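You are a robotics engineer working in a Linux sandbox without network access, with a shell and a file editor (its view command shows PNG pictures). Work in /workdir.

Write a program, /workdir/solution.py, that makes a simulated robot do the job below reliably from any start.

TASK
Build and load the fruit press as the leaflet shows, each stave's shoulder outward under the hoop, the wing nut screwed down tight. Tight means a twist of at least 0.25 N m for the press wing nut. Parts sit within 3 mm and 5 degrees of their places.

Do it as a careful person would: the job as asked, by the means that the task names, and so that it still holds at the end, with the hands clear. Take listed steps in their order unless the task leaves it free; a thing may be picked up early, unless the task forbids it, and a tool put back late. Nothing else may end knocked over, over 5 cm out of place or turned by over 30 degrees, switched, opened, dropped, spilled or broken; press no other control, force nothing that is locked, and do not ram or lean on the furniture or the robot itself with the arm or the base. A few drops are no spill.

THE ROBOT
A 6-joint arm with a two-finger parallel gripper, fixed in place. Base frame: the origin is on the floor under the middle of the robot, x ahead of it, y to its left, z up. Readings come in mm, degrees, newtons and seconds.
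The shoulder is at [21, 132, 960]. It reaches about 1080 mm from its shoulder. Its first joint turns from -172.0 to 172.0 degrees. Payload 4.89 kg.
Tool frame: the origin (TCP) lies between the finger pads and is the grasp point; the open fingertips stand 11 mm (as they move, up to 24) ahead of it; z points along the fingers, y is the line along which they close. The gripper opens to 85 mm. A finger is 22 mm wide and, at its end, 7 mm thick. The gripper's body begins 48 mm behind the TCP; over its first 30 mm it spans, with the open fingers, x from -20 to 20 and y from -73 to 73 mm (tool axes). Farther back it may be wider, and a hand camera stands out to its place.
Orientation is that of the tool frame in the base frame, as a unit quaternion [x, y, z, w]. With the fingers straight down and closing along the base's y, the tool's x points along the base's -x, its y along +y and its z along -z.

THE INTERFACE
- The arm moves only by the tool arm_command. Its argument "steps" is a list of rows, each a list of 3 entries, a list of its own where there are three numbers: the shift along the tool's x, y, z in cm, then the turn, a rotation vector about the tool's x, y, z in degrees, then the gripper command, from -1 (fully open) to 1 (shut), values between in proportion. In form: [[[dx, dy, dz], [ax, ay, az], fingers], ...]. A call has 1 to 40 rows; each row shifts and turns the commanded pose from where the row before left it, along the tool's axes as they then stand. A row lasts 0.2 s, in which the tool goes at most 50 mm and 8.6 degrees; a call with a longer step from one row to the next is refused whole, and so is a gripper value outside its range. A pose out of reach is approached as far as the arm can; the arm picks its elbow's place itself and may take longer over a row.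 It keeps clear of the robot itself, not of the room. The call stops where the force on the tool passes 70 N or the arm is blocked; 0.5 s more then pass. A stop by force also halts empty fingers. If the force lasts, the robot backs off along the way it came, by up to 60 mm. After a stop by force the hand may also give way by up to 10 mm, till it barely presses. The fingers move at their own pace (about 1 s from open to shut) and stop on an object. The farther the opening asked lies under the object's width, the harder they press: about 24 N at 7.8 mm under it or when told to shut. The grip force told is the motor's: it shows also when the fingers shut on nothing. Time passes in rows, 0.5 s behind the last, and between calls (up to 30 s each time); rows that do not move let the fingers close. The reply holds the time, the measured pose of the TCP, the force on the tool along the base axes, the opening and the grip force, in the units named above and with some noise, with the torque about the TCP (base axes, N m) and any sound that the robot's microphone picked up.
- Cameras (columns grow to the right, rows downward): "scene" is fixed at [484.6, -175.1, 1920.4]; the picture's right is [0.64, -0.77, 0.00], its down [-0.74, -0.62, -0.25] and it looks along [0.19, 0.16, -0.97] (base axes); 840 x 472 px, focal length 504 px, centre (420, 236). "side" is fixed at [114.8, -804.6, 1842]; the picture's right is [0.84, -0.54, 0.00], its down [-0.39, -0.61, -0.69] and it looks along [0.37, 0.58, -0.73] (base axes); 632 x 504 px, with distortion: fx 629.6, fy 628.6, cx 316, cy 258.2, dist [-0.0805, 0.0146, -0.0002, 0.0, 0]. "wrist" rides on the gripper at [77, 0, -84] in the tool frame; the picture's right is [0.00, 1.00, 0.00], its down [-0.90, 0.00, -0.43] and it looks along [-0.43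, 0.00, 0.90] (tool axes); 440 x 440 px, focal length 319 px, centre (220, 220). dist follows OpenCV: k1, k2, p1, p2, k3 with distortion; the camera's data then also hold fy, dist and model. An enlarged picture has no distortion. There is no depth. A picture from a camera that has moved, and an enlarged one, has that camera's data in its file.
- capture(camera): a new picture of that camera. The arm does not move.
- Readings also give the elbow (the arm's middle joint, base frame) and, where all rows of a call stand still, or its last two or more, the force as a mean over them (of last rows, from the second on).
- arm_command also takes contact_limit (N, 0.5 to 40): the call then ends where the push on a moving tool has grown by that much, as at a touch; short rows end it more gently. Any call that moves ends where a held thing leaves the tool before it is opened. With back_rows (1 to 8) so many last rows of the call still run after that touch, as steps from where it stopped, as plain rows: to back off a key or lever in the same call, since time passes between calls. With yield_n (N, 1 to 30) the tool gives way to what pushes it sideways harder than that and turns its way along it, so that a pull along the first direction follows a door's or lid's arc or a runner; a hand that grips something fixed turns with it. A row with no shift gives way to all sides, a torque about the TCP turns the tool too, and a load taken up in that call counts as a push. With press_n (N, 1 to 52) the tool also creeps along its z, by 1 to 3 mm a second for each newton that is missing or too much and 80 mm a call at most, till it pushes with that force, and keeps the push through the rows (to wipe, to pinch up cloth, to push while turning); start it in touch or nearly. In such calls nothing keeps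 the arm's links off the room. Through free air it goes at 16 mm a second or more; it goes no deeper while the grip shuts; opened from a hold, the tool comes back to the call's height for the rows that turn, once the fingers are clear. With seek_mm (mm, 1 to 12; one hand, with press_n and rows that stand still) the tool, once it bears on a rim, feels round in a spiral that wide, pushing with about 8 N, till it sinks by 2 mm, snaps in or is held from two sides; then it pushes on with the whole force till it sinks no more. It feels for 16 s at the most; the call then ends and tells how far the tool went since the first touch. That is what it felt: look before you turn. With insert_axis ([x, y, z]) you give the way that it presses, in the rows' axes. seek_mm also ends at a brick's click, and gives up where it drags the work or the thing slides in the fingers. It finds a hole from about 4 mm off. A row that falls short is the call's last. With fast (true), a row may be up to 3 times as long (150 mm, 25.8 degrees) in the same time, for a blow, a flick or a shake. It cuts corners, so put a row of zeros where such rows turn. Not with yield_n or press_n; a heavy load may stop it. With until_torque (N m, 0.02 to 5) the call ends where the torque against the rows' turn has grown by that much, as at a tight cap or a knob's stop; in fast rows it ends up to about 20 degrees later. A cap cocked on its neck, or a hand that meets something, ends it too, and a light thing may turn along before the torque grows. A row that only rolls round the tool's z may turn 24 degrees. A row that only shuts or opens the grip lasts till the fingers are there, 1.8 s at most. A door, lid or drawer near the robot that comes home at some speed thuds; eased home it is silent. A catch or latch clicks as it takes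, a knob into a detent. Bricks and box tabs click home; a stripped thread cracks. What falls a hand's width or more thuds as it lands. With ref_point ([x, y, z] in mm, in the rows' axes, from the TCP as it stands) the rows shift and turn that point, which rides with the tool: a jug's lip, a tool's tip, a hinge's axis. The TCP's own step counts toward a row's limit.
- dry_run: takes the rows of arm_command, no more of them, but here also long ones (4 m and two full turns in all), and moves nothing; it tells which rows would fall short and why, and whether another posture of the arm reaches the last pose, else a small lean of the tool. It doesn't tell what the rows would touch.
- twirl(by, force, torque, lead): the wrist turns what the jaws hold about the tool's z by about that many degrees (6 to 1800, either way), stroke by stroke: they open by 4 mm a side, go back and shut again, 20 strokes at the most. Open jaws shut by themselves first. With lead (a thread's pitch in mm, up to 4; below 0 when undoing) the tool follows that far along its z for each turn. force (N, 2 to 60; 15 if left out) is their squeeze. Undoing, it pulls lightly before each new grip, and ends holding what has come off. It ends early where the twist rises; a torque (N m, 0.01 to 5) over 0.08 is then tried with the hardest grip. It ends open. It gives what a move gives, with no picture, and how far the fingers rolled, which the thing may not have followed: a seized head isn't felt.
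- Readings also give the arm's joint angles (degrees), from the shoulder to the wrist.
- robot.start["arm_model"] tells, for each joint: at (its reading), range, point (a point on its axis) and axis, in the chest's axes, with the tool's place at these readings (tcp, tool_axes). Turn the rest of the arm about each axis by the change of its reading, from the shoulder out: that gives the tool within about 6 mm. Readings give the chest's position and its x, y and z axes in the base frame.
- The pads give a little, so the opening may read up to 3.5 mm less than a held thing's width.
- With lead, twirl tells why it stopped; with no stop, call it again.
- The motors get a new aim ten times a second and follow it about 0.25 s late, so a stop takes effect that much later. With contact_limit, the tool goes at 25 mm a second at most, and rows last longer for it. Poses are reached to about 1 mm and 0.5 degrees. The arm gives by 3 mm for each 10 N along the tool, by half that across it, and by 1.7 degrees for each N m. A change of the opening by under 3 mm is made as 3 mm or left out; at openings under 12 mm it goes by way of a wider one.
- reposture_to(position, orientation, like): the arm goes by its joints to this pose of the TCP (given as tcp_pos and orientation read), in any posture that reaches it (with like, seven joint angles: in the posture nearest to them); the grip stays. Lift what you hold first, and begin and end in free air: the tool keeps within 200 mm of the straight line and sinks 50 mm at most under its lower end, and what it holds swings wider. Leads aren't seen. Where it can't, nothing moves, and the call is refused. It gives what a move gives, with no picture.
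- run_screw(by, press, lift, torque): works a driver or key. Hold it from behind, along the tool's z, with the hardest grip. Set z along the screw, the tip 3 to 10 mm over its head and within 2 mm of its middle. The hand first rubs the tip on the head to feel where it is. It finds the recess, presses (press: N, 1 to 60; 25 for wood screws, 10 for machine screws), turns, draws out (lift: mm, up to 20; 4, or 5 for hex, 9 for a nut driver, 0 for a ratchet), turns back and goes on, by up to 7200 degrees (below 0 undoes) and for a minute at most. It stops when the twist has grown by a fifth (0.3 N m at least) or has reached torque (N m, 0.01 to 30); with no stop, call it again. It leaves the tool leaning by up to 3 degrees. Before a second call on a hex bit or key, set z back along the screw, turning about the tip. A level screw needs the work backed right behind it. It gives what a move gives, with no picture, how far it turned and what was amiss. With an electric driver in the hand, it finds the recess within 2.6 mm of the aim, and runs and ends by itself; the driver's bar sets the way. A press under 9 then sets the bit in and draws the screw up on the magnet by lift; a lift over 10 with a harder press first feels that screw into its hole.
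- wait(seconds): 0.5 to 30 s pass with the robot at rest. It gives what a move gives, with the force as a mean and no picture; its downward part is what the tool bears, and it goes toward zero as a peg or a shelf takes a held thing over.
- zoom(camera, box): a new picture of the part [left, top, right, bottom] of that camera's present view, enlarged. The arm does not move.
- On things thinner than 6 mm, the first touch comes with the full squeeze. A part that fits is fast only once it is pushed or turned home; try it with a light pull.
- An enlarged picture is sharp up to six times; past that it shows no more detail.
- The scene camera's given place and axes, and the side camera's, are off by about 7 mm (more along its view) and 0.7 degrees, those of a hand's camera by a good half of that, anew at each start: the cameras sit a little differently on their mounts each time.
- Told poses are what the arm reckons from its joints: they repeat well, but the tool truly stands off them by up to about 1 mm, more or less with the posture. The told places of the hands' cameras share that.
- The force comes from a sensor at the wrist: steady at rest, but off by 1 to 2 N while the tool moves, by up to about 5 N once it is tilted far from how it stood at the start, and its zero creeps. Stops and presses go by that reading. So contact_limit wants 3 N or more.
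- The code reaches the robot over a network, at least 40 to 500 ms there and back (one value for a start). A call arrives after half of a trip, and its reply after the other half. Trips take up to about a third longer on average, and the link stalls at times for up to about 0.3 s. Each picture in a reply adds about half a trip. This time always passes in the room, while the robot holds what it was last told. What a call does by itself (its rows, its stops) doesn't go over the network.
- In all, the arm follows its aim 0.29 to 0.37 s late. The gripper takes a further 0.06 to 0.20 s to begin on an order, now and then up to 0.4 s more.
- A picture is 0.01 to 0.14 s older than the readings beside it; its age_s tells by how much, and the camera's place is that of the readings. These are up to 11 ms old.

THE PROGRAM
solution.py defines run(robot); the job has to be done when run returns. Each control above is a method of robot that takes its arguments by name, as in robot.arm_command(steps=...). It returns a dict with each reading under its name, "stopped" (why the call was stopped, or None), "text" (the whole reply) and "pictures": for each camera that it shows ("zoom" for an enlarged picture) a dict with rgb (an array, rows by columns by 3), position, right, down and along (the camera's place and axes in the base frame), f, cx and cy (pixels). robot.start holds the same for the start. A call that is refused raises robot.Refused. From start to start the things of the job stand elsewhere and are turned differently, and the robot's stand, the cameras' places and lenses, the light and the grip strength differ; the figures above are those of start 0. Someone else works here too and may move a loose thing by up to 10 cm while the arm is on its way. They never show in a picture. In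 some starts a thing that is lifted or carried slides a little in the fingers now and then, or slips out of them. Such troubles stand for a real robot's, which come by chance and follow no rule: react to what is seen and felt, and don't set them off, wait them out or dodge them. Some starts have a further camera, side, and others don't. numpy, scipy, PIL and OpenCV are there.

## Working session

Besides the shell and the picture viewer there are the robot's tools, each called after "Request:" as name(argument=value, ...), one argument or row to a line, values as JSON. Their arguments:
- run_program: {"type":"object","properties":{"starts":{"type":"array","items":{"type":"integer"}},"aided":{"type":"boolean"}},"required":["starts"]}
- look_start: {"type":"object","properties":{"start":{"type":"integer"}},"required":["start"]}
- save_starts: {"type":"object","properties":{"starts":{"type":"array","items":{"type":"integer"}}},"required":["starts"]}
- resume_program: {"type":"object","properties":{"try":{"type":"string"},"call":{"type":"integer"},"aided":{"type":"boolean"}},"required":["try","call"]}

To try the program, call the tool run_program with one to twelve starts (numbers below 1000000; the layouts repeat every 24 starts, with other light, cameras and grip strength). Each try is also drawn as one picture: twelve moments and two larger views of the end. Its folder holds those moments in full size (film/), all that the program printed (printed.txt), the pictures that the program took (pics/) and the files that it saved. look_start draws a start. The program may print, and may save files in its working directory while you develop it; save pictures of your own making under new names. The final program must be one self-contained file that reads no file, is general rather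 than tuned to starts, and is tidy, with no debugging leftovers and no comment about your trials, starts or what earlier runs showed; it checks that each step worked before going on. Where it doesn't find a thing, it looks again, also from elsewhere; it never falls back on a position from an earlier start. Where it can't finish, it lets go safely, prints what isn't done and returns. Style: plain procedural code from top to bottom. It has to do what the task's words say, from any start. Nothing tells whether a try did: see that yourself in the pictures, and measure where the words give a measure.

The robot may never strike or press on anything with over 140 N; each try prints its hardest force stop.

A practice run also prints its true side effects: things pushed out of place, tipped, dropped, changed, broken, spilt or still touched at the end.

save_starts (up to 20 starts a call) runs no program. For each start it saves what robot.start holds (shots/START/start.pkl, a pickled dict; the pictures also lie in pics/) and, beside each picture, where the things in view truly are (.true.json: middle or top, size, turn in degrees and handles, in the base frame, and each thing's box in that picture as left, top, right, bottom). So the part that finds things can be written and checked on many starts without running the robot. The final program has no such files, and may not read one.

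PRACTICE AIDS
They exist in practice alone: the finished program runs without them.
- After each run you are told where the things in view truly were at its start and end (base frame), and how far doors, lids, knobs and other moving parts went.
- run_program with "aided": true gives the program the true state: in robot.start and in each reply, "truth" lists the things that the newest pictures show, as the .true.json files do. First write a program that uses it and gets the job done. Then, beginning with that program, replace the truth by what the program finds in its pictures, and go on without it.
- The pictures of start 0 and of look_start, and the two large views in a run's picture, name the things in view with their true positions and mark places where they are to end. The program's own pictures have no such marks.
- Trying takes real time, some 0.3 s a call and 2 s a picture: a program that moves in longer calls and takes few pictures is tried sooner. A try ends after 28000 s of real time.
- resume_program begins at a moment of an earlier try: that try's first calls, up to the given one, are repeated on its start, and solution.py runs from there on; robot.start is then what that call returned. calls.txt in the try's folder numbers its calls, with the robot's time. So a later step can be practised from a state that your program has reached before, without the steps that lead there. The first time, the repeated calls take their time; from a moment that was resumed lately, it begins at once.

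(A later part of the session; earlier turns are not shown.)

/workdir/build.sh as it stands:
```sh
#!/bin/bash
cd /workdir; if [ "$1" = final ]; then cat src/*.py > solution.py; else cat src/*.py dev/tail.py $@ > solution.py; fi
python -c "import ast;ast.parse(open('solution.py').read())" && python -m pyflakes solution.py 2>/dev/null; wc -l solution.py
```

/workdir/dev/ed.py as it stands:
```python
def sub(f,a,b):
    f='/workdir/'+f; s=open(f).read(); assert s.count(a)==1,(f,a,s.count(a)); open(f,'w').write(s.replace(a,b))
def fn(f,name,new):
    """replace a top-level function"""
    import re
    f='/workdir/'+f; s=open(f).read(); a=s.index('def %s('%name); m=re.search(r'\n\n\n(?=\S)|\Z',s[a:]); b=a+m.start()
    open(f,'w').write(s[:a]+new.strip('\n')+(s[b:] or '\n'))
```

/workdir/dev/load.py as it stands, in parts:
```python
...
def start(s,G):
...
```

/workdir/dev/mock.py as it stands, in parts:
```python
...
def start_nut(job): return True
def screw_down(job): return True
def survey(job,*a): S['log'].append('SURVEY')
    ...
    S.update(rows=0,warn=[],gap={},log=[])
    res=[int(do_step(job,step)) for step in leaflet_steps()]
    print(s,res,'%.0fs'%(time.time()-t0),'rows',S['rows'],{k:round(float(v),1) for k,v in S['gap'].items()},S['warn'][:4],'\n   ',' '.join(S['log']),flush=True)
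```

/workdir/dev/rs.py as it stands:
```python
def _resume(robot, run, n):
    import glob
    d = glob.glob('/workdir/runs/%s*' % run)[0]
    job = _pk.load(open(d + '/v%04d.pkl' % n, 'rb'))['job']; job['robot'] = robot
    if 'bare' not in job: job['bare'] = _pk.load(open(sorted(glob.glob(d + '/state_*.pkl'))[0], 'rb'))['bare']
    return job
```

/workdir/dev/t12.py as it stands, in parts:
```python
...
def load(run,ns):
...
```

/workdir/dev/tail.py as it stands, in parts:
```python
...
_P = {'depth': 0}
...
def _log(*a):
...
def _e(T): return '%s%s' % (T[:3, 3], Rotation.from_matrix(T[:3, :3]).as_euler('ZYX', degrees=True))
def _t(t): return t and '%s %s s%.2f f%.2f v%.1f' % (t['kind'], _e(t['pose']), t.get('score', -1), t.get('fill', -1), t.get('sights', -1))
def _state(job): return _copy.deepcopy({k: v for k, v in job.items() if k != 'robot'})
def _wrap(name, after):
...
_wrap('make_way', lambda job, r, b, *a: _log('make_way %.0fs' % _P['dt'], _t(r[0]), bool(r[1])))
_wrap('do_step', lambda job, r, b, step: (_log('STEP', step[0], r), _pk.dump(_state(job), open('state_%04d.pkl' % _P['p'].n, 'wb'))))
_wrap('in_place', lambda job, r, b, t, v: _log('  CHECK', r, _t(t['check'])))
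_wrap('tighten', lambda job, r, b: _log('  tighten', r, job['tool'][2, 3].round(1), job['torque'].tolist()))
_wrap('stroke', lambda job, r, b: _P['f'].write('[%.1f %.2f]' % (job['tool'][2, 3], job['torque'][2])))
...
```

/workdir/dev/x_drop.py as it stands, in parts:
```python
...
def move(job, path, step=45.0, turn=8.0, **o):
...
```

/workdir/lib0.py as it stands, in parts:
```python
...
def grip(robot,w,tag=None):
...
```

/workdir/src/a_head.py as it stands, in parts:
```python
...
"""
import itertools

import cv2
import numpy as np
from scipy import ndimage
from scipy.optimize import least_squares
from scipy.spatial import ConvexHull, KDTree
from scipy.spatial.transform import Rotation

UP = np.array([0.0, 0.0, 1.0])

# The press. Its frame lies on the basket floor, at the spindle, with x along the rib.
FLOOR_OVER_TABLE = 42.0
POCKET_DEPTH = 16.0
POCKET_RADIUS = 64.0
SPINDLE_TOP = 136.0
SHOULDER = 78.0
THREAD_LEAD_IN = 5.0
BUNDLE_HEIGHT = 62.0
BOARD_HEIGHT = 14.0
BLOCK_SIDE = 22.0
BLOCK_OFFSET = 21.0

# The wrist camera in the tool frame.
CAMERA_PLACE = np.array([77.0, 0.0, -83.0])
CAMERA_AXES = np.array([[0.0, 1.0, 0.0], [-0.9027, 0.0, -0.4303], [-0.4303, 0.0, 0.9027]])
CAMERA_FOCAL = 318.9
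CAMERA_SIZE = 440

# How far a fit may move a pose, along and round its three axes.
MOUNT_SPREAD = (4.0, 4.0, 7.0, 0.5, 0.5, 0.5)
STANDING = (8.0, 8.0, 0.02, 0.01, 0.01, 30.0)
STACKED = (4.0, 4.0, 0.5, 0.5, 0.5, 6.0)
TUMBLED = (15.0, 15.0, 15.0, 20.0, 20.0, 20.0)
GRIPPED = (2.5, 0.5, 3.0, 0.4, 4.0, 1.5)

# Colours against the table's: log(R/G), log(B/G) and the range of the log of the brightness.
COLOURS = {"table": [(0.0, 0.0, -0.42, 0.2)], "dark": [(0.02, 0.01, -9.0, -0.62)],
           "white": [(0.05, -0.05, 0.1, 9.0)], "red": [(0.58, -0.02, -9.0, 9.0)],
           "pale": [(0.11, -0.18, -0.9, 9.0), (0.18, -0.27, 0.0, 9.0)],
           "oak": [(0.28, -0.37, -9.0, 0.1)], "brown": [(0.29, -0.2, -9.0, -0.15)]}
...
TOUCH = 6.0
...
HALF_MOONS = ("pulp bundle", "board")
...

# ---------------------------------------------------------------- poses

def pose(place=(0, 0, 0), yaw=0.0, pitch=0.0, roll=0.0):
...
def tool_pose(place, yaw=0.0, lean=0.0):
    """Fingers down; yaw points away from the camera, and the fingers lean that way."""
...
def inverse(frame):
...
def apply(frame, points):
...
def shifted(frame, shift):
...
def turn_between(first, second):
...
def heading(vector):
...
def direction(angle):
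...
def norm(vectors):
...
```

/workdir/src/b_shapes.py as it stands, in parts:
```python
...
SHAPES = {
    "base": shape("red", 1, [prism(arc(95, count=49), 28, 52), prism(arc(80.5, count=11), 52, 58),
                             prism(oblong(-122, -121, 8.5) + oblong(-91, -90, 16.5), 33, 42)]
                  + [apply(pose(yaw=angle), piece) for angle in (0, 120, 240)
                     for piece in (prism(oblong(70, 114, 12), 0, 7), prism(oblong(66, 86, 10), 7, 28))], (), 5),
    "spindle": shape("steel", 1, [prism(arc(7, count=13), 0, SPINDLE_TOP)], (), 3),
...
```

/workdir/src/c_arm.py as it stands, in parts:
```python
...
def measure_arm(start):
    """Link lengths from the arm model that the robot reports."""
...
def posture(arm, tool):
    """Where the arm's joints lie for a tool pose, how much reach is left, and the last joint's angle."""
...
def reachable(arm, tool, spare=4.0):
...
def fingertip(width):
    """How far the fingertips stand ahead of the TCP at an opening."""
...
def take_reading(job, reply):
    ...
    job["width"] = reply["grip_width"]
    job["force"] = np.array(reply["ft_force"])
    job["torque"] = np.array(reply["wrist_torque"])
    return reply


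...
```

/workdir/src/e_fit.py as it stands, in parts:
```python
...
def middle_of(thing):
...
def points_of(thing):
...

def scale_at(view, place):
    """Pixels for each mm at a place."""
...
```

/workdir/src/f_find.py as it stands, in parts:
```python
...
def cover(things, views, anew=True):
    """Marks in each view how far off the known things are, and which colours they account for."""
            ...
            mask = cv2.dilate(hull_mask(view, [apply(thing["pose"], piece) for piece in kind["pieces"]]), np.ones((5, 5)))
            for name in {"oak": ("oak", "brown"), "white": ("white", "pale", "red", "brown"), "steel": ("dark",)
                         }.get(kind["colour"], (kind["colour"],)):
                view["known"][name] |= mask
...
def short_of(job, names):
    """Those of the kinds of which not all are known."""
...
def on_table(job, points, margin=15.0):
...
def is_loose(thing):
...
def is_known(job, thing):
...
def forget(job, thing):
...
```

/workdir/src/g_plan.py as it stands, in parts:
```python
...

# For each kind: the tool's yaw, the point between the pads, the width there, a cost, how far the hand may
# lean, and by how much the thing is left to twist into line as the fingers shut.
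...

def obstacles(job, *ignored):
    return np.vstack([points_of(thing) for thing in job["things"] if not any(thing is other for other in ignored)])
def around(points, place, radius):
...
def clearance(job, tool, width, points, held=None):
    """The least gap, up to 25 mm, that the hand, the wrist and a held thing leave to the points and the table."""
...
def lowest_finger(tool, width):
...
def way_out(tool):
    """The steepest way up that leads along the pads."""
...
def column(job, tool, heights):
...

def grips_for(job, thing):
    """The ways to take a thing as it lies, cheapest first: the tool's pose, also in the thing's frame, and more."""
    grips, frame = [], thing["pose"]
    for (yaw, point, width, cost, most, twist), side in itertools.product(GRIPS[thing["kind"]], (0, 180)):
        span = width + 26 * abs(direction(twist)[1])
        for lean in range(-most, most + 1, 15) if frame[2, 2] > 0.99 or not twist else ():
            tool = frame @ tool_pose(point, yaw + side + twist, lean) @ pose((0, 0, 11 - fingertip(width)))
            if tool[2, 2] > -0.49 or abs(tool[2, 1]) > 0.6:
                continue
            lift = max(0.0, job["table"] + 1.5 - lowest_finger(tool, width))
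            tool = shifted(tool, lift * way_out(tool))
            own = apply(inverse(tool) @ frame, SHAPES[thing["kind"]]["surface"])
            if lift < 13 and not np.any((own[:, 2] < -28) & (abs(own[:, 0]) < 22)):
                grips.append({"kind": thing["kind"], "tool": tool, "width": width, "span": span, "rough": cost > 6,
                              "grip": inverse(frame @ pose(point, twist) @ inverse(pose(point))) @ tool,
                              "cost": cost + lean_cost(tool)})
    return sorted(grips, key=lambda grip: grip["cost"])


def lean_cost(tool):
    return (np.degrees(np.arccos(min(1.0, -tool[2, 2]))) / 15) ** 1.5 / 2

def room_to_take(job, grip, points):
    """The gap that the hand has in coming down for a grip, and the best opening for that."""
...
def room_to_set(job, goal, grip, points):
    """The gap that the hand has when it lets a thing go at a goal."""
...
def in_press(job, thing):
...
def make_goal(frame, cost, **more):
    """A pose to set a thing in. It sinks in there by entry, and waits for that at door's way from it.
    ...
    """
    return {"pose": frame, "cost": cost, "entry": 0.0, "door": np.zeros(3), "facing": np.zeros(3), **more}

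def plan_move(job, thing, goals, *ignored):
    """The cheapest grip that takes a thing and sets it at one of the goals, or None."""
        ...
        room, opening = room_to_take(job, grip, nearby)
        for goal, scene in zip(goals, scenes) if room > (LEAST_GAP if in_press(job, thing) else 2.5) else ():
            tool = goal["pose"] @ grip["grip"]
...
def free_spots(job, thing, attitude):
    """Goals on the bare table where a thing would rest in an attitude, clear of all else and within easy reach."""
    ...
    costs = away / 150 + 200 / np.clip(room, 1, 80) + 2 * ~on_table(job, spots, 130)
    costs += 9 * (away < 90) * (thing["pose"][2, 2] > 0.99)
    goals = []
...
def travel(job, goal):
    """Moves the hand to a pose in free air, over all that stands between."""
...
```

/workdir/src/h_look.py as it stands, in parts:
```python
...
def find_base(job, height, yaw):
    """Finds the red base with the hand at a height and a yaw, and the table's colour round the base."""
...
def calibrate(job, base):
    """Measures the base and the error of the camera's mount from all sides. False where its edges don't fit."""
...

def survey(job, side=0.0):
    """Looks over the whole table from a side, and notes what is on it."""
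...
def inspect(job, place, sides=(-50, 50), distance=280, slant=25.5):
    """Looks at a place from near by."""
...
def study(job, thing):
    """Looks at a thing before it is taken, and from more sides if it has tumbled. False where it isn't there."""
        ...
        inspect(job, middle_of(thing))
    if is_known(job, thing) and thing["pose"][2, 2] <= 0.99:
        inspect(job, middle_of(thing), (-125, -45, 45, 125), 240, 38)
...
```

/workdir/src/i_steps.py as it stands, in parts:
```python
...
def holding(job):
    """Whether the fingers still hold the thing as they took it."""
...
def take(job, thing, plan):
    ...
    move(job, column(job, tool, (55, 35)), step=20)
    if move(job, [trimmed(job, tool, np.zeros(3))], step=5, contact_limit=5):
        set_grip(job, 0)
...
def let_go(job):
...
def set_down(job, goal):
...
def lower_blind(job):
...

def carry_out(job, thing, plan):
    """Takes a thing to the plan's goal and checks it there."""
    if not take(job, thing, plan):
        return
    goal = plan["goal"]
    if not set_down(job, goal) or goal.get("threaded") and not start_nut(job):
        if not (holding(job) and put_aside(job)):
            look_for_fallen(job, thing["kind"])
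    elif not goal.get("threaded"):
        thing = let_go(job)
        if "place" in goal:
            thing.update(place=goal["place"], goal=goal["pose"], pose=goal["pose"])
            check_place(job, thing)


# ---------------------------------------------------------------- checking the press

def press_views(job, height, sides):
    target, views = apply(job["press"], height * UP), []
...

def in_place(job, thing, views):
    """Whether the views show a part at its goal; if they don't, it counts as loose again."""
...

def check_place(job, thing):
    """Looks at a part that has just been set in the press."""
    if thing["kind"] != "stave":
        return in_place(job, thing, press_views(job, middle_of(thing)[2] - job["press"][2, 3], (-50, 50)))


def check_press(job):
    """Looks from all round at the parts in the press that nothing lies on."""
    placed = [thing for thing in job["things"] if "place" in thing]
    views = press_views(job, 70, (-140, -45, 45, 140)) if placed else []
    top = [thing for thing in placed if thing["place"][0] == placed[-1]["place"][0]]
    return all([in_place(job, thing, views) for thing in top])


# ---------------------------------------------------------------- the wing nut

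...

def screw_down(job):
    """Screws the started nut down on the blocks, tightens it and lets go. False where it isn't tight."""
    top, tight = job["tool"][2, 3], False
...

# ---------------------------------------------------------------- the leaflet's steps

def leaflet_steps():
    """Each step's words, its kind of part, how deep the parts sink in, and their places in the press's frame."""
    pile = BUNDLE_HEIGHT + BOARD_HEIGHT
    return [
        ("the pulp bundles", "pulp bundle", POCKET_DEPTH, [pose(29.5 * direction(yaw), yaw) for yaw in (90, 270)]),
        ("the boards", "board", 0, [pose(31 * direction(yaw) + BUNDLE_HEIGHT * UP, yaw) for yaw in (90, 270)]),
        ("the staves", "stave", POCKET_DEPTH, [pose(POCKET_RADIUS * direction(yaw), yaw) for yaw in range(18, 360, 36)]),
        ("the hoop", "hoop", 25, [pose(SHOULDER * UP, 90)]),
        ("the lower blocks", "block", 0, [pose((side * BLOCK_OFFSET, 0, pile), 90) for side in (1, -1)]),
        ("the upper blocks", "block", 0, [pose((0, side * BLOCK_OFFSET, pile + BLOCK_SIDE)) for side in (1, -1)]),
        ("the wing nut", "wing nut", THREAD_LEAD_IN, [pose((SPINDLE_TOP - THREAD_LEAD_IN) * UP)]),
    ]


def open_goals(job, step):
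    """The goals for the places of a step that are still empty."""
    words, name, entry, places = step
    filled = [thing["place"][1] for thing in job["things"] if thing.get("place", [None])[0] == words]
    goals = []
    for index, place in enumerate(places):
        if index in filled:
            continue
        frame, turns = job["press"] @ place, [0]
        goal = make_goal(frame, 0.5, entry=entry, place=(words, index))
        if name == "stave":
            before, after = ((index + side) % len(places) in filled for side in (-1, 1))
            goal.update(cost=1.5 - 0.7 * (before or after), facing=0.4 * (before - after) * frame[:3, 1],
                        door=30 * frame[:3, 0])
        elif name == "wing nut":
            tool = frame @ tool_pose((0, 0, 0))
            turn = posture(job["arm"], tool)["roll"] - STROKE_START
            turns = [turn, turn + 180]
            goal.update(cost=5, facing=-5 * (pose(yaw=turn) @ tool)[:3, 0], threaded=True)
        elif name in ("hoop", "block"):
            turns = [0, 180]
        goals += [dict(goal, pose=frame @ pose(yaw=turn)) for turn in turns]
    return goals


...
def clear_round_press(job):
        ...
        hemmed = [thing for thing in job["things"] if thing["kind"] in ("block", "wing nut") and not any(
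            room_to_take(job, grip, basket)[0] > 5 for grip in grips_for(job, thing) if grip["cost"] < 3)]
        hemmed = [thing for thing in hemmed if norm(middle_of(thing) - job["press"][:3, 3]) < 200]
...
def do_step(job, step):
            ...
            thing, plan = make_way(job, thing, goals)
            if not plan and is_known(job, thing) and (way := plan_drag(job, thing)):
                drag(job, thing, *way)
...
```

```bash
cd /workdir && cat > /tmp/e2.py <<'E'
import sys,re; sys.path.insert(0,'dev')
from ed import *
s=open('src/g_plan.py').read()
a=s.index('# For each kind: the tool'); b=s.index('def obstacles(')
s=s[:a]+'''def grip_at(point, width, yaw=90, cost=0.0, lean=135, twist=0, roll=0):
    """A family of grips: the point between the pads, the width there and how far the hand may lean.

    yaw and roll set the line that the fingers close along; by twist the thing is left to turn into line.
    """
    return {"point": point, "width": width, "yaw": yaw, "cost": cost, "lean": lean, "twist": twist, "roll": roll}


GRIPS = {
    "pulp bundle": [grip_at((-0.3, side * 22, 56), 39.7, lean=30) for side in (-1, 1)]
    + [grip_at((-2.2, side * 30, 56), 37.2, cost=4, lean=15) for side in (-1, 1)]
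    + [grip_at((0, 0, 48), 41)]
    + [grip_at((x, 0, 30), 61, 0, cost=9, lean=180, roll=90) for x in (-8, 8)],
    "board": [grip_at((-0.7, side * 22, 12), 43.2, lean=30) for side in (-1, 1)]
    + [grip_at((-2.1, side * 31, 12), 40.4, cost=4, lean=15) for side in (-1, 1)]
    + [grip_at((0, 0, 12), 44.4)]
    + [grip_at((x, y, 7), 14, 0, cost=9, lean=180, roll=90) for x, y in ((12, 0), (-12, 0), (-10, 25), (-10, -25))],
    "stave": [grip_at((-1.8, 0, 92), 10, lean=15), grip_at((-1.8, 0, 94.5), 10, cost=0.5)]
    + [grip_at((-1.8, 0, 94.5), 10, cost=4 + abs(twist) / 6, lean=60, twist=twist)
       for twist in (-45, -30, -15, 15, 30, 45)]
    + [grip_at((-2, 0, 90), 29.6, 0, cost=3)]
    + [grip_at((0, 0, height), width, yaw, cost=4 + abs(height - 58) / 14)
       for yaw, width in ((90, 13.4), (0, 29.6)) for height in (8, 24, 40, 58, 72)],
    "hoop": [grip_at((side * 85, 0, 12), 16, 0, lean=45) for side in (-1, 1)],
    "block": [grip_at((offset, 0, 22), 22, 0, cost=abs(offset) / 15) for offset in (-28, -22, 0, 22, 28)]
    + [grip_at((0, 0, 22), 78, cost=6, lean=60)],
    "wing nut": [grip_at((0, 0, 22), 36, 0, lean=180)]
    + [grip_at((0, 0, 22), 36, yaw, cost=2, lean=30) for yaw in (-30, 30)]
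    + [grip_at((side * 54, 0, 26), 18, yaw, cost=12, lean=60) for side in (-1, 1) for yaw in (-30, 0, 30)],
}


'''+s[b:]
open('src/g_plan.py','w').write(s)
fn('src/g_plan.py','grips_for','''
def grips_for(job, thing):
    """The ways to take a thing as it lies, cheapest first; "grip" is the tool's pose in the thing's frame."""
    grips, frame = [], thing["pose"]
    for family, side in itertools.product(GRIPS[thing["kind"]], (0, 180)):
        width, twist, pads = family["width"], family["twist"], pose(family["point"], roll=family["roll"])
        for lean in range(-family["lean"], family["lean"] + 1, 15) if frame[2, 2] > 0.99 or not twist else ():
            tool = frame @ pads @ tool_pose(ORIGIN, family["yaw"] + side + twist, lean)
            tool = tool @ pose((11 - fingertip(width)) * UP)
            if tool[2, 2] > -0.49 or abs(tool[2, 1]) > 0.6:
                continue
            lift = max(0.0, job["table"] + 1.5 - lowest_finger(tool, width))
            tool = shifted(tool, lift * way_out(tool))
            own = apply(inverse(tool) @ frame, SHAPES[thing["kind"]]["surface"])
            if lift < 13 and not np.any((own[:, 2] < -28) & (abs(own[:, 0]) < 22)):
                grips.append({"kind": thing["kind"], "tool": tool, "cost": family["cost"] + lean_cost(tool),
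                              "grip": inverse(frame @ pads @ pose(yaw=twist) @ inverse(pads)) @ tool,
                              "width": width, "span": width + 26 * abs(direction(twist)[1]),
                              "rough": family["cost"] > 6})
    return sorted(grips, key=lambda grip: grip["cost"])
''')
sub('src/a_head.py','UP = np.array([0.0, 0.0, 1.0])\n','ORIGIN = np.zeros(3)\nUP = np.array([0.0, 0.0, 1.0])\n')
fn('src/g_plan.py','plan_drag','''
def room_to_drag(job, tool, shift, opening, points):
    frames = column(job, tool, (60, 30)) + [shifted(tool, share * shift) for share in (0, 0.3, 0.6, 1, 1.3)]
    return all(reachable(job["arm"], frame) and clearance(job, frame, opening, points) > 3 for frame in frames)


def plan_drag(job, thing):
    """Where to press the shut fingers on a fallen thing, and the shift that draws it into the open; or None."""
    points, own = around(obstacles(job, thing), middle_of(thing), 400), points_of(thing)
    if own[:, 2].min() > job["table"] + 10 or stands(thing) and np.ptp(own[:, 2]) > 50:
        return None
    solid, outlines, best, most = KDTree(points), KDTree(points[:, :2]), None, -np.inf
    least = min(3.0, solid.query(own)[0].min()) - 0.5
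    shifts = [length * direction(angle) for length in (50, 90) for angle in range(0, 360, 10)]
    shifts = [shift for shift in shifts if on_table(job, middle_of(thing) + shift, 60)
              and all(solid.query(own[::3] + share * shift)[0].min() > least for share in (0.1, 0.25, 0.5, 0.75, 1))]
    rooms = [np.mean(np.minimum(outlines.query((own[::9] + shift)[:, :2])[0], 80)) for shift in shifts]
    axis = thing["pose"][:3, np.ptp(SHAPES[thing["kind"]]["corners"], axis=0).argmax()]
    for offset, yaw, lean in itertools.product((0, -14, 14, -28, 28), range(0, 360, 30), (0, 20)):
        place = middle_of(thing) + offset * axis
        place[2] = around(own, place, 10)[:, 2].max(initial=job["table"])
        tool = tool_pose(place, yaw, lean) @ pose(-fingertip(0) * UP)
        for index in np.argsort(rooms)[::-1][:8]:
            merit = rooms[index] - abs(offset) / 2 - lean / 4
            if merit > most and room_to_drag(job, tool, shifts[index], 0, points):
                best, most = (tool, shifts[index], 0), merit
    return best


def plan_tip(job, thing):
    """Where to press on a half moon that rests on its side, and the shift that tips it on to its end; or None."""
    axis, own = thing["pose"][:3, 2], points_of(thing)
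    if thing["kind"] not in HALF_MOONS or abs(axis[2]) > 0.15 or own[:, 2].min() > job["table"] + 6:
        return None
    points, plans = around(obstacles(job, thing), middle_of(thing), 400), []
    for end, turn in itertools.product((axis, -axis), (0, 180)):
        way, place = direction(heading(end)), middle_of(thing)
        place += (np.ptp(own @ axis) / 2 + 3) * way
        place[2] = around(own, place - 11 * way, 17)[:, 2].max(initial=job["table"])
        tool = tool_pose(place, heading(way) + turn) @ pose(-fingertip(20) * UP)
        room = KDTree(points[:, :2]).query((own + 45 * way)[:, :2])[0].min()
        if room > 8 and on_table(job, place + 45 * way, 50) and room_to_drag(
                job, shifted(tool, -30 * UP), 40 * way, 20, points):
            plans.append((room, (tool, 32 * way, 20)))
    return max(plans, key=lambda plan: plan[0])[1] if plans else None
''')
sub('src/e_fit.py','def scale_at(','''def stands(thing):
    return thing["pose"][2, 2] > 0.99


def scale_at(''')
fn('src/i_steps.py','drag','''
def drag(job, thing, tool, shift, opening):
    """Presses lightly on a fallen thing, draws it over the table or on to its end, and looks for it anew."""
    job["opening"] = opening
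    travel(job, column(job, tool, [60])[0])
    move(job, column(job, tool, [20]), step=20)
    if not move(job, [shifted(tool, -12 * UP)], step=3, contact_limit=TOUCH):
        move(job, [shifted(job["aim"], shift)] * 10, step=4, press_n=6)
        job["aim"] = job["tool"]
        move(job, [shifted(job["aim"], 8 * UP + 12 * shift / norm(shift))], step=5)
    move(job, column(job, job["aim"], (20, 50, 80)), step=20)
    place = middle_of(thing) + shift
    thing["pose"] = shifted(thing["pose"], shift)
    if opening:
        forget(job, thing)
    inspect(job, place, (-80, 0, 80), 300)
''')
E
python /tmp/e2.py
cat > dev/x_tip.py <<'E'
exec(open('/workdir/dev/rs.py').read())
def _test(robot):
    import os
    run, n = open('/workdir/dev/tip.txt').read().split()
    job = _resume(robot, run, int(n))
    job['things'] = [t for t in job['things'] if t['kind'] != 'pulp bundle' or 'place' in t or stands(t)]
    inspect(job, apply(job['tool'], (0, 0, 0)) * 0 + np.array(eval(open('/workdir/dev/tip2.txt').read())), (-80, 0, 80), 300)
    for k in range(4):
        ts = [t for t in job['things'] if t['kind'] in HALF_MOONS and not stands(t)]
        if not ts: break
        t = ts[0]; study(job, t); _log(_t(t))
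        p = plan_tip(job, t); _log('tip', p and (_e(p[0]), p[1]))
        if p: drag(job, t, *p); continue
        th, plan = make_way(job, t, [])
        if plan: carry_out(job, th, plan)
        elif (p := plan_drag(job, t)): drag(job, t, *p)
E
./lg 022_start30 . 170 | sed -n 1,22p; ./lg 022_start31 . 170 | sed -n 1,14p
```

```text
#19 calibrate True base [809.9 -49.5 740.3][0.5 -0. 0.] s0.56 [-0.6 0.8 0.3 0.1 -0.1 0.2]
#43 survey 22s  ba56 sp0 le61 ra72 pu76 bo78 bo80 pu84 st72 st66 st82 st80 st78 st76 st82 st69 st84 st70 bl88 bl83 bl70 bl68 wi72 ho51
#47 inspect 1s [742. 118.] [45, 47] pu84 pu80 st92 st75 bo90 
#52 TAKE True pulp bundle [742.9 116.8 740.3][-80.6 0. -0.] s0.84 grip [-0.3 25. 67.3][-90. -15. -180.] w40 o62 c5.4 -> 1 w 39.6
#54 carry True 0.8s [835. -78. 878.]
#55 held pu [-0. -0. -0.][0. 0. 0.] w 39.6 err [0.4 0.4 0.6] 0 0 
#57 lower True [-0.5 0.1 0.1]
#63 CHECK True pulp bundle [-0.2 -0.4 0.3][0.2 0.3 -1.] s0.87
#67 inspect 1s [723. 209.] [65, 67] pu84 bo89 bo92 st92 
#72 TAKE True pulp bundle [724.1 208.7 740.3][-90.3 -0. -0.] s0.85 grip [-0.3 25. 67.3][-90. -15. -180.] w40 o62 c7.0 -> 0 w 40.0
#76 !! INJECT pulp bundle [779. 45. 895.] foot 87 r 99 w 0.0
#76 carry False 2.8s [779. 45. 895.]
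#85 CHECK True pulp bundle [-0.2 0. 0.5][-0.2 -0. -0.4] s0.84
#85 check_press True
#91 inspect 3s [779. 45.] [87, 89, 91] st81 st90 st77 st84 short ['pulp bundle']
#115 survey 18s short ['pulp bundle'] ba56 sp0 le61 ra72 bo81 bo80 st74 st66 st80 st77 st84 st80 st85 st66 st83 st72 bl91 bl66 bl69 bl70 wi76 ho51
#115 look_for_fallen None
#139 survey 20s short ['pulp bundle'] ba56 sp0 le61 ra72 bo78 bo75 st74 st69 st78 st70 st70 st91 st68 st66 st81 st73 bl86 bl64 bl83 bl86 wi76 ho53
#163 survey 19s short ['pulp bundle'] ba56 sp0 le61 ra72 bo73 bo74 st78 st69 st72 st76 st68 st69 st83 st81 st85 st69 bl85 bl68 bl81 bl70 wi75 ho50
#187 survey 19s short ['pulp bundle'] ba56 sp0 le61 ra72 bo80 bo80 st74 st72 st79 st77 st82 st80 st87 st70 st84 st73 bl90 bl67 bl73 bl67 wi77 ho53
#211 survey 23s short ['pulp bundle'] ba56 sp0 le61 ra72 bo77 bo74 st72 st69 st78 st77 st75 st82 st66 st70 st80 st79 bl84 bl70 bl84 bl84 wi79 ho54
#211 STEP the pulp bundles False
#19 calibrate True base [709.9 -51. 740.5][0.1 -0. -0.] s0.66 [-0.4 -3.1 -5.9 0.1 0.5 -0.1]
#43 survey 23s  ba65 sp0 le77 ra82 bo95 pu91 pu94 bo90 st91 st88 st81 st95 st87 st88 st89 st81 st88 st91 bl85 bl88 bl79 bl88 wi89 ho50
#47 inspect 1s [561. -58.] [45, 47] pu90 wi90 
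#54 TAKE False pulp bundle [560.4 -57.5 740.5][161.8 -0. -0.] s0.91 grip [-0.3 25. 67.3][-90. -15. -180.] w40 o62 c5.5 -> 1 w 62.0
#58 inspect 1s [619. 277.] [56, 58] pu95 bo95 st90 st91 
#63 TAKE True pulp bundle [618.9 275.9 740.5][74. 0. 0.] s0.95 grip [-0.3 -25. 67.3][90. -15. 180.] w40 o62 c6.1 -> 0 w 40.0
#67 !! INJECT pulp bundle [741. 181. 854.] foot 46 r 234 w 0.0
#67 carry False 1.6s [741. 181. 854.]
#74 inspect 3s [741. 181.] [70, 72, 74] st87 st79 st86 short ['pulp bundle']
#98 survey 19s short ['pulp bundle'] ba65 sp0 le77 ra82 bo95 bo91 st89 st90 st85 st93 st87 st89 st87 st78 st87 st88 bl89 bl90 bl80 bl86 wi84 ho57 pu93
#98 look_for_fallen None
#102 inspect 1s [534. -122.] [100, 102] pu93 wi92 short ['pulp bundle']
#107 TAKE True pulp bundle [532.9 -122.2 740.5][167.1 -0. 0.] s0.93 grip [-0.3 25. 67.3][-90. -15. -180.] w40 o62 c5.6 -> 1 w 39.6
#109 carry True 1.4s [736. -80. 878.]
```

```bash
cd /workdir && cat > /tmp/e3.py <<'E'
import sys,re; sys.path.insert(0,'dev')
from ed import *
s=open('src/i_steps.py').read()
a=s.index("# ---------------------------------------------------------------- the leaflet's steps")
s=s[:a]+'''# ---------------------------------------------------------------- the leaflet's steps

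def filled(job, step):
    """The numbers of a step's places that hold their part."""
    return [thing["place"][1] for thing in job["things"] if "place" in thing and thing["place"][0] == step]


def steps_to_do(job):
    return [step for step, (_, _, places) in STEPS.items() if len(filled(job, step)) < len(places)]


def open_goals(job, step):
    """The goals for the places of a step that are still empty."""
    name, entry, places = STEPS[step]
    done, goals = filled(job, step), []
    for index, place in enumerate(places):
        if index in done:
            continue
        frame, turns = job["press"] @ pose(*place), [0]
        goal = make_goal(frame, 0.5, entry=entry, place=(step, index))
        if name == "stave":
            before, after = ((index + side) % len(places) in done for side in (-1, 1))
            goal.update(cost=1.5 - 0.7 * (before or after), facing=0.4 * (before - after) * frame[:3, 1],
                        door=30 * frame[:3, 0])
        elif name == "wing nut":
            tool = frame @ tool_pose(ORIGIN)
            turn = posture(job["arm"], tool)["roll"] - STROKE_START
            turns = [turn, turn + 180]
            goal.update(cost=5, facing=-5 * (pose(yaw=turn) @ tool)[:3, 0], threaded=True)
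        elif name in ("hoop", "block"):
            turns = [0, 180]
        goals += [dict(goal, pose=frame @ pose(yaw=turn)) for turn in turns]
    return goals


def plan_aside(job, thing, *ignored):
    """A plan that stands a thing on a free spot, or else lays it there as it lies now."""
    plan = plan_move(job, thing, free_spots(job, thing, pose()), *ignored)
    if not plan and not stands(thing):
        spots = free_spots(job, thing, thing["pose"])
        for spot in spots:
            spot["cost"] += 4 * spot["pose"][:3, 2] @ direction(heading(spot["pose"][:3, 3])) + 4
        plan = plan_move(job, thing, spots, *ignored)
    return plan


def in_the_way(job, plan, others):
    """Those of the others that leave the hand no room to carry out a plan."""
    return [other for other in others if room_to_take(job, plan, points_of(other))[0] <= ROOM_TO_TAKE
            or room_to_set(job, plan["goal"], plan, points_of(other)) <= LEAST_GAP]


def make_way(job, thing, goals, depth=0):
    """A thing to set aside, with its plan: the one that can't be put in as it stands, or one in its way."""
    others = [other for other in job["things"] if is_loose(other) and other is not thing]
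    wish = plan_move(job, thing, goals, *others)
    crowded = wish and any(room_to_set(job, wish["goal"], wish, points_of(other)) <= LEAST_GAP for other in others)
    if not (crowded or wish and thing.get("moves", 0) > 1) and (plan := plan_aside(job, thing)):
        return thing, plan
    wish = wish or plan_aside(job, thing, *others)
    for other in in_the_way(job, wish, others) if wish and depth < 2 else ():
        if study(job, other) and (found := make_way(job, other, [], depth + 1))[1]:
            return found
    return thing, None


def free_up(job, thing, goals):
    """Rights a thing that can't be put in as it lies, moves it into the open, or clears the way to it."""
    if way := plan_tip(job, thing):
        return drag(job, thing, *way)
    moved, plan = make_way(job, thing, goals)
    if plan:
        carry_out(job, moved, plan)
    elif is_known(job, thing) and (way := plan_drag(job, thing)):
        drag(job, thing, *way)


def clear_round_press(job):
    """Sets aside those parts that the hand could not take once the basket stands."""
    basket = np.vstack([apply(job["press"] @ pose(*place), SHAPES[name]["surface"])
                        for name, _, places in list(STEPS.values())[:4] for place in places])

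    def hemmed_in(thing):
        return (thing["kind"] in ("block", "wing nut") and norm(middle_of(thing) - job["press"][:3, 3]) < 200
                and all(room_to_take(job, grip, basket)[0] <= 5 for grip in grips_for(job, thing) if grip["cost"] < 3))

    for _ in range(6):
        thing = next(filter(hemmed_in, job["things"]), None)
        if thing and study(job, thing):
            free_up(job, thing, [])


def next_part(job, name):
    """The loose part of a kind to take next: the uppermost in the press, else the nearest that gave no trouble."""
    def order(thing):
        if in_press(job, thing):
            return 0, -middle_of(thing)[2]
        return 1 + thing.get("tries", 0), norm(middle_of(thing) - job["press"][:3, 3])

    return min((thing for thing in job["things"] if thing["kind"] == name and is_loose(thing)), key=order, default=None)


def work_on(job, step, thing):
    """Makes one try at putting a part in a place of a step."""
    thing["tries"] = thing.get("tries", 0) + 1
    goals = open_goals(job, step) if thing["pose"][2, 2] > 0.95 else []
    for goal in goals:
        goal["cost"] += norm(goal["pose"][:3, 3] - thing["pose"][:3, 3]) / (5 if in_press(job, thing) else 200)
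    goals.sort(key=lambda goal: goal["cost"])
    if plan := plan_move(job, thing, goals):
        carry_out(job, thing, plan)
    elif "left" in thing and near_enough(thing):
        thing["place"] = thing["left"]
    elif thing["tries"] > 1 or next_part(job, thing["kind"]) is thing:
        free_up(job, thing, goals)
    if thing["tries"] > 3 and is_loose(thing):
        forget(job, thing)


def build(job):
    """Keeps working on the first step that has an empty place, till none is left or one won't come right."""
    tries, surveys = Counter(), Counter()
    while steps := steps_to_do(job):
        step, (name, _, places) = steps[0], STEPS[steps[0]]
        if tries[step] > 20 + 5 * len(places) or surveys[step] > 5:
            return
        if name == "stave" and not tries[step]:
            clear_round_press(job)
        tries[step] += 1
        thing = next_part(job, name)
        if not thing:
            surveys[step] += 1
            survey(job, (0, 40, -40)[surveys[step] % 3])
        elif study(job, thing):
            work_on(job, step, thing)


def run(robot):
    job = {"robot": robot, "arm": measure_arm(robot.start), "opening": FULLY_OPEN, "cast": np.zeros(2),
           "things": [], "held": None, "tight": False, "chance": np.random.default_rng(0)}
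    take_reading(job, robot.start)
    job["aim"] = job["tool"]
    try:
        if find_press(job):
            survey(job)
            if short_of(job, GRIPS):
                survey(job, 40)
            build(job)
    except robot.Refused as refusal:
        print("The robot refused a call:", refusal)
        job["aim"] = job["tool"]
    if job["held"]:
        lower_blind(job)
        let_go(job)
    move(job, column(job, job["aim"], [80]))
    undone = steps_to_do(job) + ([] if job["tight"] else ["tightening the nut"])
    print("Not done: " + ", ".join(undone) + "." if undone else "The press is built and loaded, and its nut is tight.")
'''
open('src/i_steps.py','w').write(s)
fn('src/i_steps.py','carry_out','''
def carry_out(job, thing, plan):
    """Takes a thing to the plan's goal and checks it there."""
    if not take(job, thing, plan):
        return
    goal = plan["goal"]
    if not set_down(job, goal) or goal["threaded"] and not start_nut(job):
        if not (holding(job) and put_aside(job)):
            look_for_fallen(job, thing["kind"])
    elif goal["threaded"]:
        job["tight"] = screw_down(job)
        job["things"].append(dict(thing, place=goal["place"], pose=goal["pose"]))
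    else:
        thing = let_go(job)
        if "place" in goal:
            thing.update(place=goal["place"], goal=goal["pose"], pose=goal["pose"])
            check_place(job, thing)
''')
fn('src/i_steps.py','check_place','''
def check_place(job, thing):
    """Looks at a part that has just been set in the press; at the staves, once they all stand."""
    if thing["kind"] != "stave":
        in_place(job, thing, press_views(job, middle_of(thing)[2] - job["press"][2, 3], (-50, 50)))
    elif thing["place"][0] not in steps_to_do(job):
        check_press(job)
''')
fn('src/i_steps.py','check_press','''
def check_press(job):
    """Looks from all round at the parts that went into the press last."""
    begun = [step for step in STEPS if filled(job, step)]
    if begun:
        views = press_views(job, 70, (-140, -45, 45, 140))
        for thing in [thing for thing in job["things"] if "place" in thing and thing["place"][0] == begun[-1]]:
            in_place(job, thing, views)
''')
fn('src/i_steps.py','in_place','''
def near_enough(thing, limit=2.8, angle=4.5):
    """Whether a part lies on its goal, to within a distance and an angle."""
    error = middle_of(thing) - apply(thing["goal"], SHAPES[thing["kind"]]["middle"])
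    return norm(error[:2]) < limit and error[2] < 4 and norm(turn_between(thing["goal"], thing["pose"])) < angle


def in_place(job, thing, views):
    """Checks that the views show a part at its goal; if they don't, it counts as loose again."""
    name, goal = thing["kind"], thing["goal"]
    cover([other for other in job["things"] if other is not thing], views)
    found = best_fit(name, [goal], views, SEATED if name == "stave" else STACKED, (4, 3, 2, 1.5, 1))
    if found["score"] < 0.75 and name not in ("stave", "hoop"):
        guesses = [goal @ pose((x, y, 0), yaw) for x in (-5, 5) for y in (-5, 5) for yaw in (-12, 0, 12)]
        found = max(found, best_fit(name, guesses, views, STACKED, (7, 5, 3, 2, 1.5, 1)), key=score_of)
    limit = 2.6 if name in ("stave", "hoop") or thing["moves"] > 3 else 1.8
    there = found["score"] > (0.2 if name == "hoop" else 0.5) and near_enough(dict(found, goal=goal), limit, 3.5)
    if found["sights"] > 0.5 and not there:
        thing.update(found, left=thing.pop("place"))
''')
sub('src/h_look.py','def survey(','''def find_press(job):
    """Finds and measures the base, if need be with a second look from another angle."""
    height = job["tool"][2, 3]
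    for yaw in (0, 25):
        base = find_base(job, height, yaw)
        if base and calibrate(job, base):
            return True
    return False


def survey(''')
sub('src/g_plan.py','''"facing": np.zeros(3), **more}''','''"facing": ORIGIN, "threaded": False, **more}''')
sub('src/g_plan.py','''"door": np.zeros(3)''','''"door": ORIGIN''')
sub('src/g_plan.py','''goal.get("threaded")''','''goal["threaded"]''')
sub('src/g_plan.py','''else 2.5) else ():''','''else ROOM_TO_TAKE) else ():''')
sub('src/c_arm.py','''    job["force"] = np.array(reply["ft_force"])\n''','')
sub('src/e_fit.py','def scale_at(','''def score_of(thing):
    return thing["score"]


def scale_at(''')
for f in ('f_find',):
    t=open('src/%s.py'%f).read()
    t=re.sub(r'key=lambda (\w+): \1\["score"\]','key=score_of',t); open('src/%s.py'%f,'w').write(t)
s=open('src/a_head.py').read()
a=s.index('import itertools'); b=s.index('# ---------------------------------------------------------------- poses')
s=s[:a]+'''import itertools
from collections import Counter

import cv2
import numpy as np
from scipy import ndimage
from scipy.spatial import ConvexHull, KDTree
from scipy.spatial.transform import Rotation

ORIGIN = np.zeros(3)
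UP = np.array([0.0, 0.0, 1.0])

# The press. Its frame lies on the basket floor, at the spindle, with x along the rib.
FLOOR_OVER_TABLE = 42.0
POCKET_DEPTH = 16.0
SPINDLE_TOP = 136.0
SHOULDER = 78.0
THREAD_LEAD_IN = 5.0

# The leaflet's steps: the kind of part, how deep it sinks in, and each place and turn in the press's frame.
STEPS = {
    "the pulp bundles": ("pulp bundle", POCKET_DEPTH, [((0, 29.5, 0), 90), ((0, -29.5, 0), 270)]),
    "the boards": ("board", 0, [((0, 31, 62), 90), ((0, -31, 62), 270)]),
    "the staves": ("stave", POCKET_DEPTH, [((64 * np.cos(np.radians(yaw)), 64 * np.sin(np.radians(yaw)), 0), yaw)
                                           for yaw in range(18, 360, 36)]),
    "the hoop": ("hoop", 25, [((0, 0, SHOULDER), 90)]),
    "the lower blocks": ("block", 0, [((21, 0, 76), 90), ((-21, 0, 76), 90)]),
    "the upper blocks": ("block", 0, [((0, 21, 98), 0), ((0, -21, 98), 0)]),
    "the wing nut": ("wing nut", THREAD_LEAD_IN, [((0, 0, SPINDLE_TOP - THREAD_LEAD_IN), 0)]),
}

# Groups of kinds: those that are never moved, that look alike, and that may stand in numbers.
FIXTURES = ("base", "spindle", "leaflet", "rack")
HALF_MOONS = ("pulp bundle", "board")
CROWD = ("pulp bundle", "stave", "block", "wing nut")

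# The pitch and roll in which things may rest on the table.
UPRIGHT = [(0, 0)]
LYING = {"pulp bundle": [(90, 0), (-90, 0)], "board": [(0, 0), (90, 0), (-90, 0)],
         "stave": [(90, 0), (-90, 0), (0, 90)], "wing nut": [(0, 180), (0, 65)]}

# The wrist camera in the tool frame.
CAMERA_PLACE = np.array([77.0, 0.0, -83.0])
CAMERA_AXES = np.array([[0.0, 1.0, 0.0], [-0.9027, 0.0, -0.4303], [-0.4303, 0.0, 0.9027]])
CAMERA_TILT = 25.5
CAMERA_FOCAL = 318.9
CAMERA_SIZE = 440

# How far a fit may move a pose, along and round its three axes.
MOUNT_SPREAD = (4.0, 4.0, 7.0, 0.5, 0.5, 0.5)
STANDING = (8.0, 8.0, 0.02, 0.01, 0.01, 30.0)
STACKED = (4.0, 4.0, 0.5, 0.5, 0.5, 6.0)
SEATED = (0.3, 0.3, 6.0, 1.0, 1.0, 1.0)
TUMBLED = (15.0, 15.0, 15.0, 20.0, 20.0, 20.0)

# Colours against the table's: log(R/G), log(B/G) and the range of the log of the brightness.
COLOURS = {"table": [(0.0, 0.0, -0.42, 0.2)], "dark": [(0.02, 0.01, -9.0, -0.62)],
           "white": [(0.05, -0.05, 0.1, 9.0)], "red": [(0.58, -0.02, -9.0, 9.0)],
           "pale": [(0.11, -0.18, -0.9, 9.0), (0.18, -0.27, 0.0, 9.0)],
           "oak": [(0.28, -0.37, -9.0, 0.1)], "brown": [(0.29, -0.2, -9.0, -0.15)]}
WOODS = ("pale", "oak", "brown")
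# The colours that a known thing of a colour accounts for, where that is more than its own.
ACCOUNTS_FOR = {"oak": ("oak", "brown"), "white": ("white", "pale", "red", "brown"), "steel": ("dark",)}

CELL = 4.0  # of the grid in which things are sought
FARTHEST = 1130.0  # from the robot, for a part
FULLY_OPEN = 85.0
RELEASE = 7.0  # by which the fingers open to let go
LEAST_GAP = 0.4  # for the hand in the press
ROOM_TO_TAKE = 2.5  # for the hand on the table
TOUCH = 6.0  # N
TIGHT = 0.4  # N m
STROKE_START, STROKE_END = -130.0, 130.0  # the last joint's angles in turning the nut
FEELERS = ((0, 0), (0, 0), (2, 0), (-2, 0), (0, 1.6), (0, -1.6))  # shifts that are tried to find a seat


'''+s[b:].rstrip('\n')+'\n'
open('src/a_head.py','w').write(s)
sub('src/f_find.py','''            for name in {"oak": ("oak", "brown"), "white": ("white", "pale", "red", "brown"), "steel": ("dark",)
                         }.get(kind["colour"], (kind["colour"],)):''','''            for name in ACCOUNTS_FOR.get(kind["colour"], [kind["colour"]]):''')
import glob
for f in sorted(glob.glob('src/*.py')):
    t=open(f).read().strip('\n')+'\n'
    if not f.endswith('a_head.py'): t='\n\n'+t
    t=t.replace('25.5)','CAMERA_TILT)').replace('np.zeros(3))]','ORIGIN)]').replace('tool_pose((0, 0, 0)','tool_pose(ORIGIN') if not f.endswith('a_head.py') else t
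    open(f,'w').write(t)
# dev wrapper
sub('dev/tail.py',"""_wrap('do_step', lambda job, r, b, step: (_log('STEP', step[0], r), _pk.dump(_state(job), open('state_%04d.pkl' % _P['p'].n, 'wb'))))
_wrap('in_place', lambda job, r, b, t, v: _log('  CHECK', r, _t(t['check'])))
""","""_wrap('work_on', lambda job, r, b, step, t: step not in steps_to_do(job) and (_log('STEP', step, True), _pk.dump(_state(job), open('state_%04d.pkl' % _P['p'].n, 'wb'))))
_ne = near_enough
def near_enough(t, *a):
    _P['found'] = t; return _ne(t, *a)
_bf = best_fit
def best_fit(*a):
    r = _bf(*a); _P['fits'] = (_P.get('fits', []) + [r])[-2:]; return r
def _chk(job, r, b, t, v):
    f = max([x for x in _P['fits'] if x['kind'] == t['kind']], key=score_of); _P['fits'] = []
    _log('  CHECK', 'place' in t, _t(dict(f, pose=inverse(t['goal']) @ f['pose'])))
_pv = press_views
def press_views(*a):
    _P['fits'] = []; return _pv(*a)
_wrap('in_place', _chk)
""")
sub('dev/tail.py',"""_ne = near_enough
def near_enough(t, *a):
    _P['found'] = t; return _ne(t, *a)
""","")
sub('dev/rs.py',"""    if 'bare' not in job: job['bare'] = _pk.load(open(sorted(glob.glob(d + '/state_*.pkl'))[0], 'rb'))['bare']
""","""    for f in sorted(glob.glob(d + '/v*.pkl')):
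        if 'bare' in job: break
        job.update({k: v for k, v in _pk.load(open(f, 'rb'))['job'].items() if k == 'bare'})
    job.setdefault('tight', False)
""")
sub('dev/mock.py',"res=[int(do_step(job,step)) for step in leaflet_steps()]","build(job); res=steps_to_do(job)")
sub('dev/mock.py',"def screw_down(job): return True","def screw_down(job):\n    job['held']=None; return True")
E
python /tmp/e3.py && sed -i 's/if -*\(thing\["pose"\]\[2, 2\]\) > 0.99:/if stands(thing):/; s/and thing\["pose"\]\[2, 2\] <= 0.99:/and not stands(thing):/; s/(thing\["pose"\]\[2, 2\] > 0.99)/stands(thing)/' src/h_look.py src/g_plan.py && ./build.sh final; awk 'length>120{print FILENAME": "FNR": "length}' src/*.py; cd dev && timeout 500 python mock.py 30 2>&1 | cut -c1-900
```

```text
1784 solution.py
src/b_shapes.py: 73: 123
src/f_find.py: 27: 122
src/f_find.py: 175: 126
src/f_find.py: 216: 123
src/g_plan.py: 159: 121
src/g_plan.py: 284: 126
src/h_look.py: 24: 126
src/i_steps.py: 279: 121
30 [] 115s rows 2548 {'look': 25.0, 'go': 25.0, 'down': 7.8, 'leave': 0.4} [] 
    pu(118/200 r40 g2) pu(74/83 r41 g2) bo(114/200 r44 g2) bo(74/187 r56 g2) wi*ASIDE*(11/12 r15 g10) st(65/70 r30 g13) st(41/117 r37 g17) st(7/70 r28 g16) st(26/69 r23 g17) st(45/69 r32 g17) st(47/70 r24 g17) st(44/69 r40 g17) st(7/69 r39 g17) st(7/70 r37 g17) st(7/69 r48 g17) ho(119/200 r38 g12) bl(136/166 r28 g2) bl(157/200 r35 g2) bl(86/167 r33 g3) bl(80/200 r47 g3) wi(160/200 r36 g12)
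```

```bash
cd /workdir && python - <<'E'
import pickle
for r,n in (('022_start30',91),('022_start31',74)):
    v=pickle.load(open('runs/%s/v%04d.pkl'%(r,n),'rb')); print([(t['centre'],t['tilt'],t['yaw']) for t in v['truth'] if 'bundle' in t['name']])
E
cat > dev/x_tip.py <<'E'
exec(open('/workdir/dev/rs.py').read())
def _test(robot):
    run, n = ('022_start30', 91) if abs(robot.start['time_s'] - float(open('/workdir/runs/022_start30/calls.log').readlines()[90].split(' t')[1].split()[0])) < 3 else ('022_start31', 74)
    job = _resume(robot, run, n)
    for t in job['things']:
        if 'place' in t: _log(t['place'])
    c = [t['centre'] for t in _pk.load(open('/workdir/runs/%s/v%04d.pkl' % (run, n), 'rb'))['truth'] if 'bundle' in t['name'] and t['tilt'] > 30][0]
    inspect(job, np.array(c, float), (-80, 0, 80), 300)
    for k in range(4):
        ts = [t for t in job['things'] if t['kind'] in HALF_MOONS and not stands(t)]
        if not ts: break
        t = ts[0]; study(job, t); _log(_t(t))
        p = plan_tip(job, t); _log('tip', p and (_e(p[0]), p[1]))
        free_up(job, t, [])
E
./build.sh dev/x_tip.py
```

```text
[([810.0, -79.0, 813.0], 0, -90.0), ([732.0, 104.0, 760.0], 90, 155.0)]
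[([533.0, -122.0, 771.0], 0, 167.0), ([695.0, 254.0, 762.0], 90, -4.0)]
1870 solution.py
```

Request:
resume_program(
  try="022_start30",
  call=91,
  aided=true,
)

```text
start 30: the program crashed; ended at 208 s after 0 calls; force stops 0; side effects: none; picture: runs/024_start30/film.png
truly, at the start (base frame, mm): oak stave middle [775.0, 474.0, 792.0], turned 14.0 degrees; oak stave middle [651.0, -35.0, 792.0], turned 30.0 degrees; oak stave middle [670.0, 17.0, 792.0], turned -72.0 degrees; oak stave middle [824.0, 409.0, 792.0], turned -136.0 degrees; oak stave middle [920.0, 16.0, 792.0], turned -100.0 degrees; oak stave middle [994.0, 195.0, 792.0], turned 61.0 degrees; oak stave middle [979.0, 303.0, 792.0], turned -175.0 degrees; oak stave middle [963.0, 22.0, 792.0], turned -5.0 degrees; oak stave middle [855.0, 457.0, 792.0], turned -100.0 degrees; oak stave middle [642.0, 64.0, 792.0], turned -71.0 degrees; pulp bundle middle [743.0, 117.0, 771.0], turned -82.0 degrees; half-moon board middle [730.0, 285.0, 747.0], turned -90.0 degrees; pulp bundle middle [724.0, 209.0, 771.0], turned -91.0 degrees; half-moon board middle [721.0, 353.0, 747.0], turned -84.0 degrees; press block middle [676.0, -360.0, 751.0], turned 132.0 degrees; press block middle [644.0, -112.0, 751.0], turned 86.0 degrees
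truly, at the end (base frame, mm): oak stave middle [775.0, 474.0, 792.0], turned 14.0 degrees; oak stave middle [651.0, -35.0, 792.0], turned 30.0 degrees; oak stave middle [670.0, 17.0, 792.0], turned -72.0 degrees; oak stave middle [824.0, 409.0, 792.0], turned -136.0 degrees; oak stave middle [920.0, 16.0, 792.0], turned -100.0 degrees; oak stave middle [994.0, 195.0, 792.0], turned 61.0 degrees; oak stave middle [979.0, 303.0, 792.0], turned -175.0 degrees; oak stave middle [963.0, 22.0, 792.0], turned -5.0 degrees; oak stave middle [855.0, 457.0, 792.0], turned -100.0 degrees; oak stave middle [642.0, 64.0, 792.0], turned -71.0 degrees; pulp bundle middle [810.0, -79.0, 813.0], turned -90.0 degrees; half-moon board middle [730.0, 285.0, 747.0], turned -90.0 degrees; pulp bundle middle [732.0, 104.0, 760.0], turned 155.0 degrees; half-moon board middle [721.0, 353.0, 747.0], turned -84.0 degrees; press block middle [676.0, -360.0, 751.0], turned 132.0 degrees; press block middle [644.0, -112.0, 751.0], turned 86.0 degrees
Traceback (most recent call last):
  File "solution.py", line 1855, in run
    try: (globals().get('_test') or _run)(_P['p'])
         ~~~~~~~~~~~~~~~~~~~~~~~~~~~~~~~~^^^^^^^^^
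  File "solution.py", line 1859, in _test
    run, n = ('022_start30', 91) if abs(robot.start['time_s'] - float(open('/workdir/runs/022_start30/calls.log').readlines()[90].split(' t')[1].split()[0])) < 3 else ('022_start31', 74)
                                                                ~~~~~^^^^^^^^^^^^^^^^^^^^^^^^^^^^^^^^^^^^^^^^^^^^^^^^^^^^^^^^^^^^^^^^^^^^^^^^^^^^^^^^^^^^^^^
ValueError: could not convert string to float: 'None'
```

```bash
cd /workdir && python - <<'E'
s=open('dev/x_tip.py').read().split('\n')
s[2]="    run, n = RUN"
open('dev/x_tip.py','w').write("RUN = ('022_start30', 91)\n"+'\n'.join(s))
E
./build.sh dev/x_tip.py
```

```text
1871 solution.py
```

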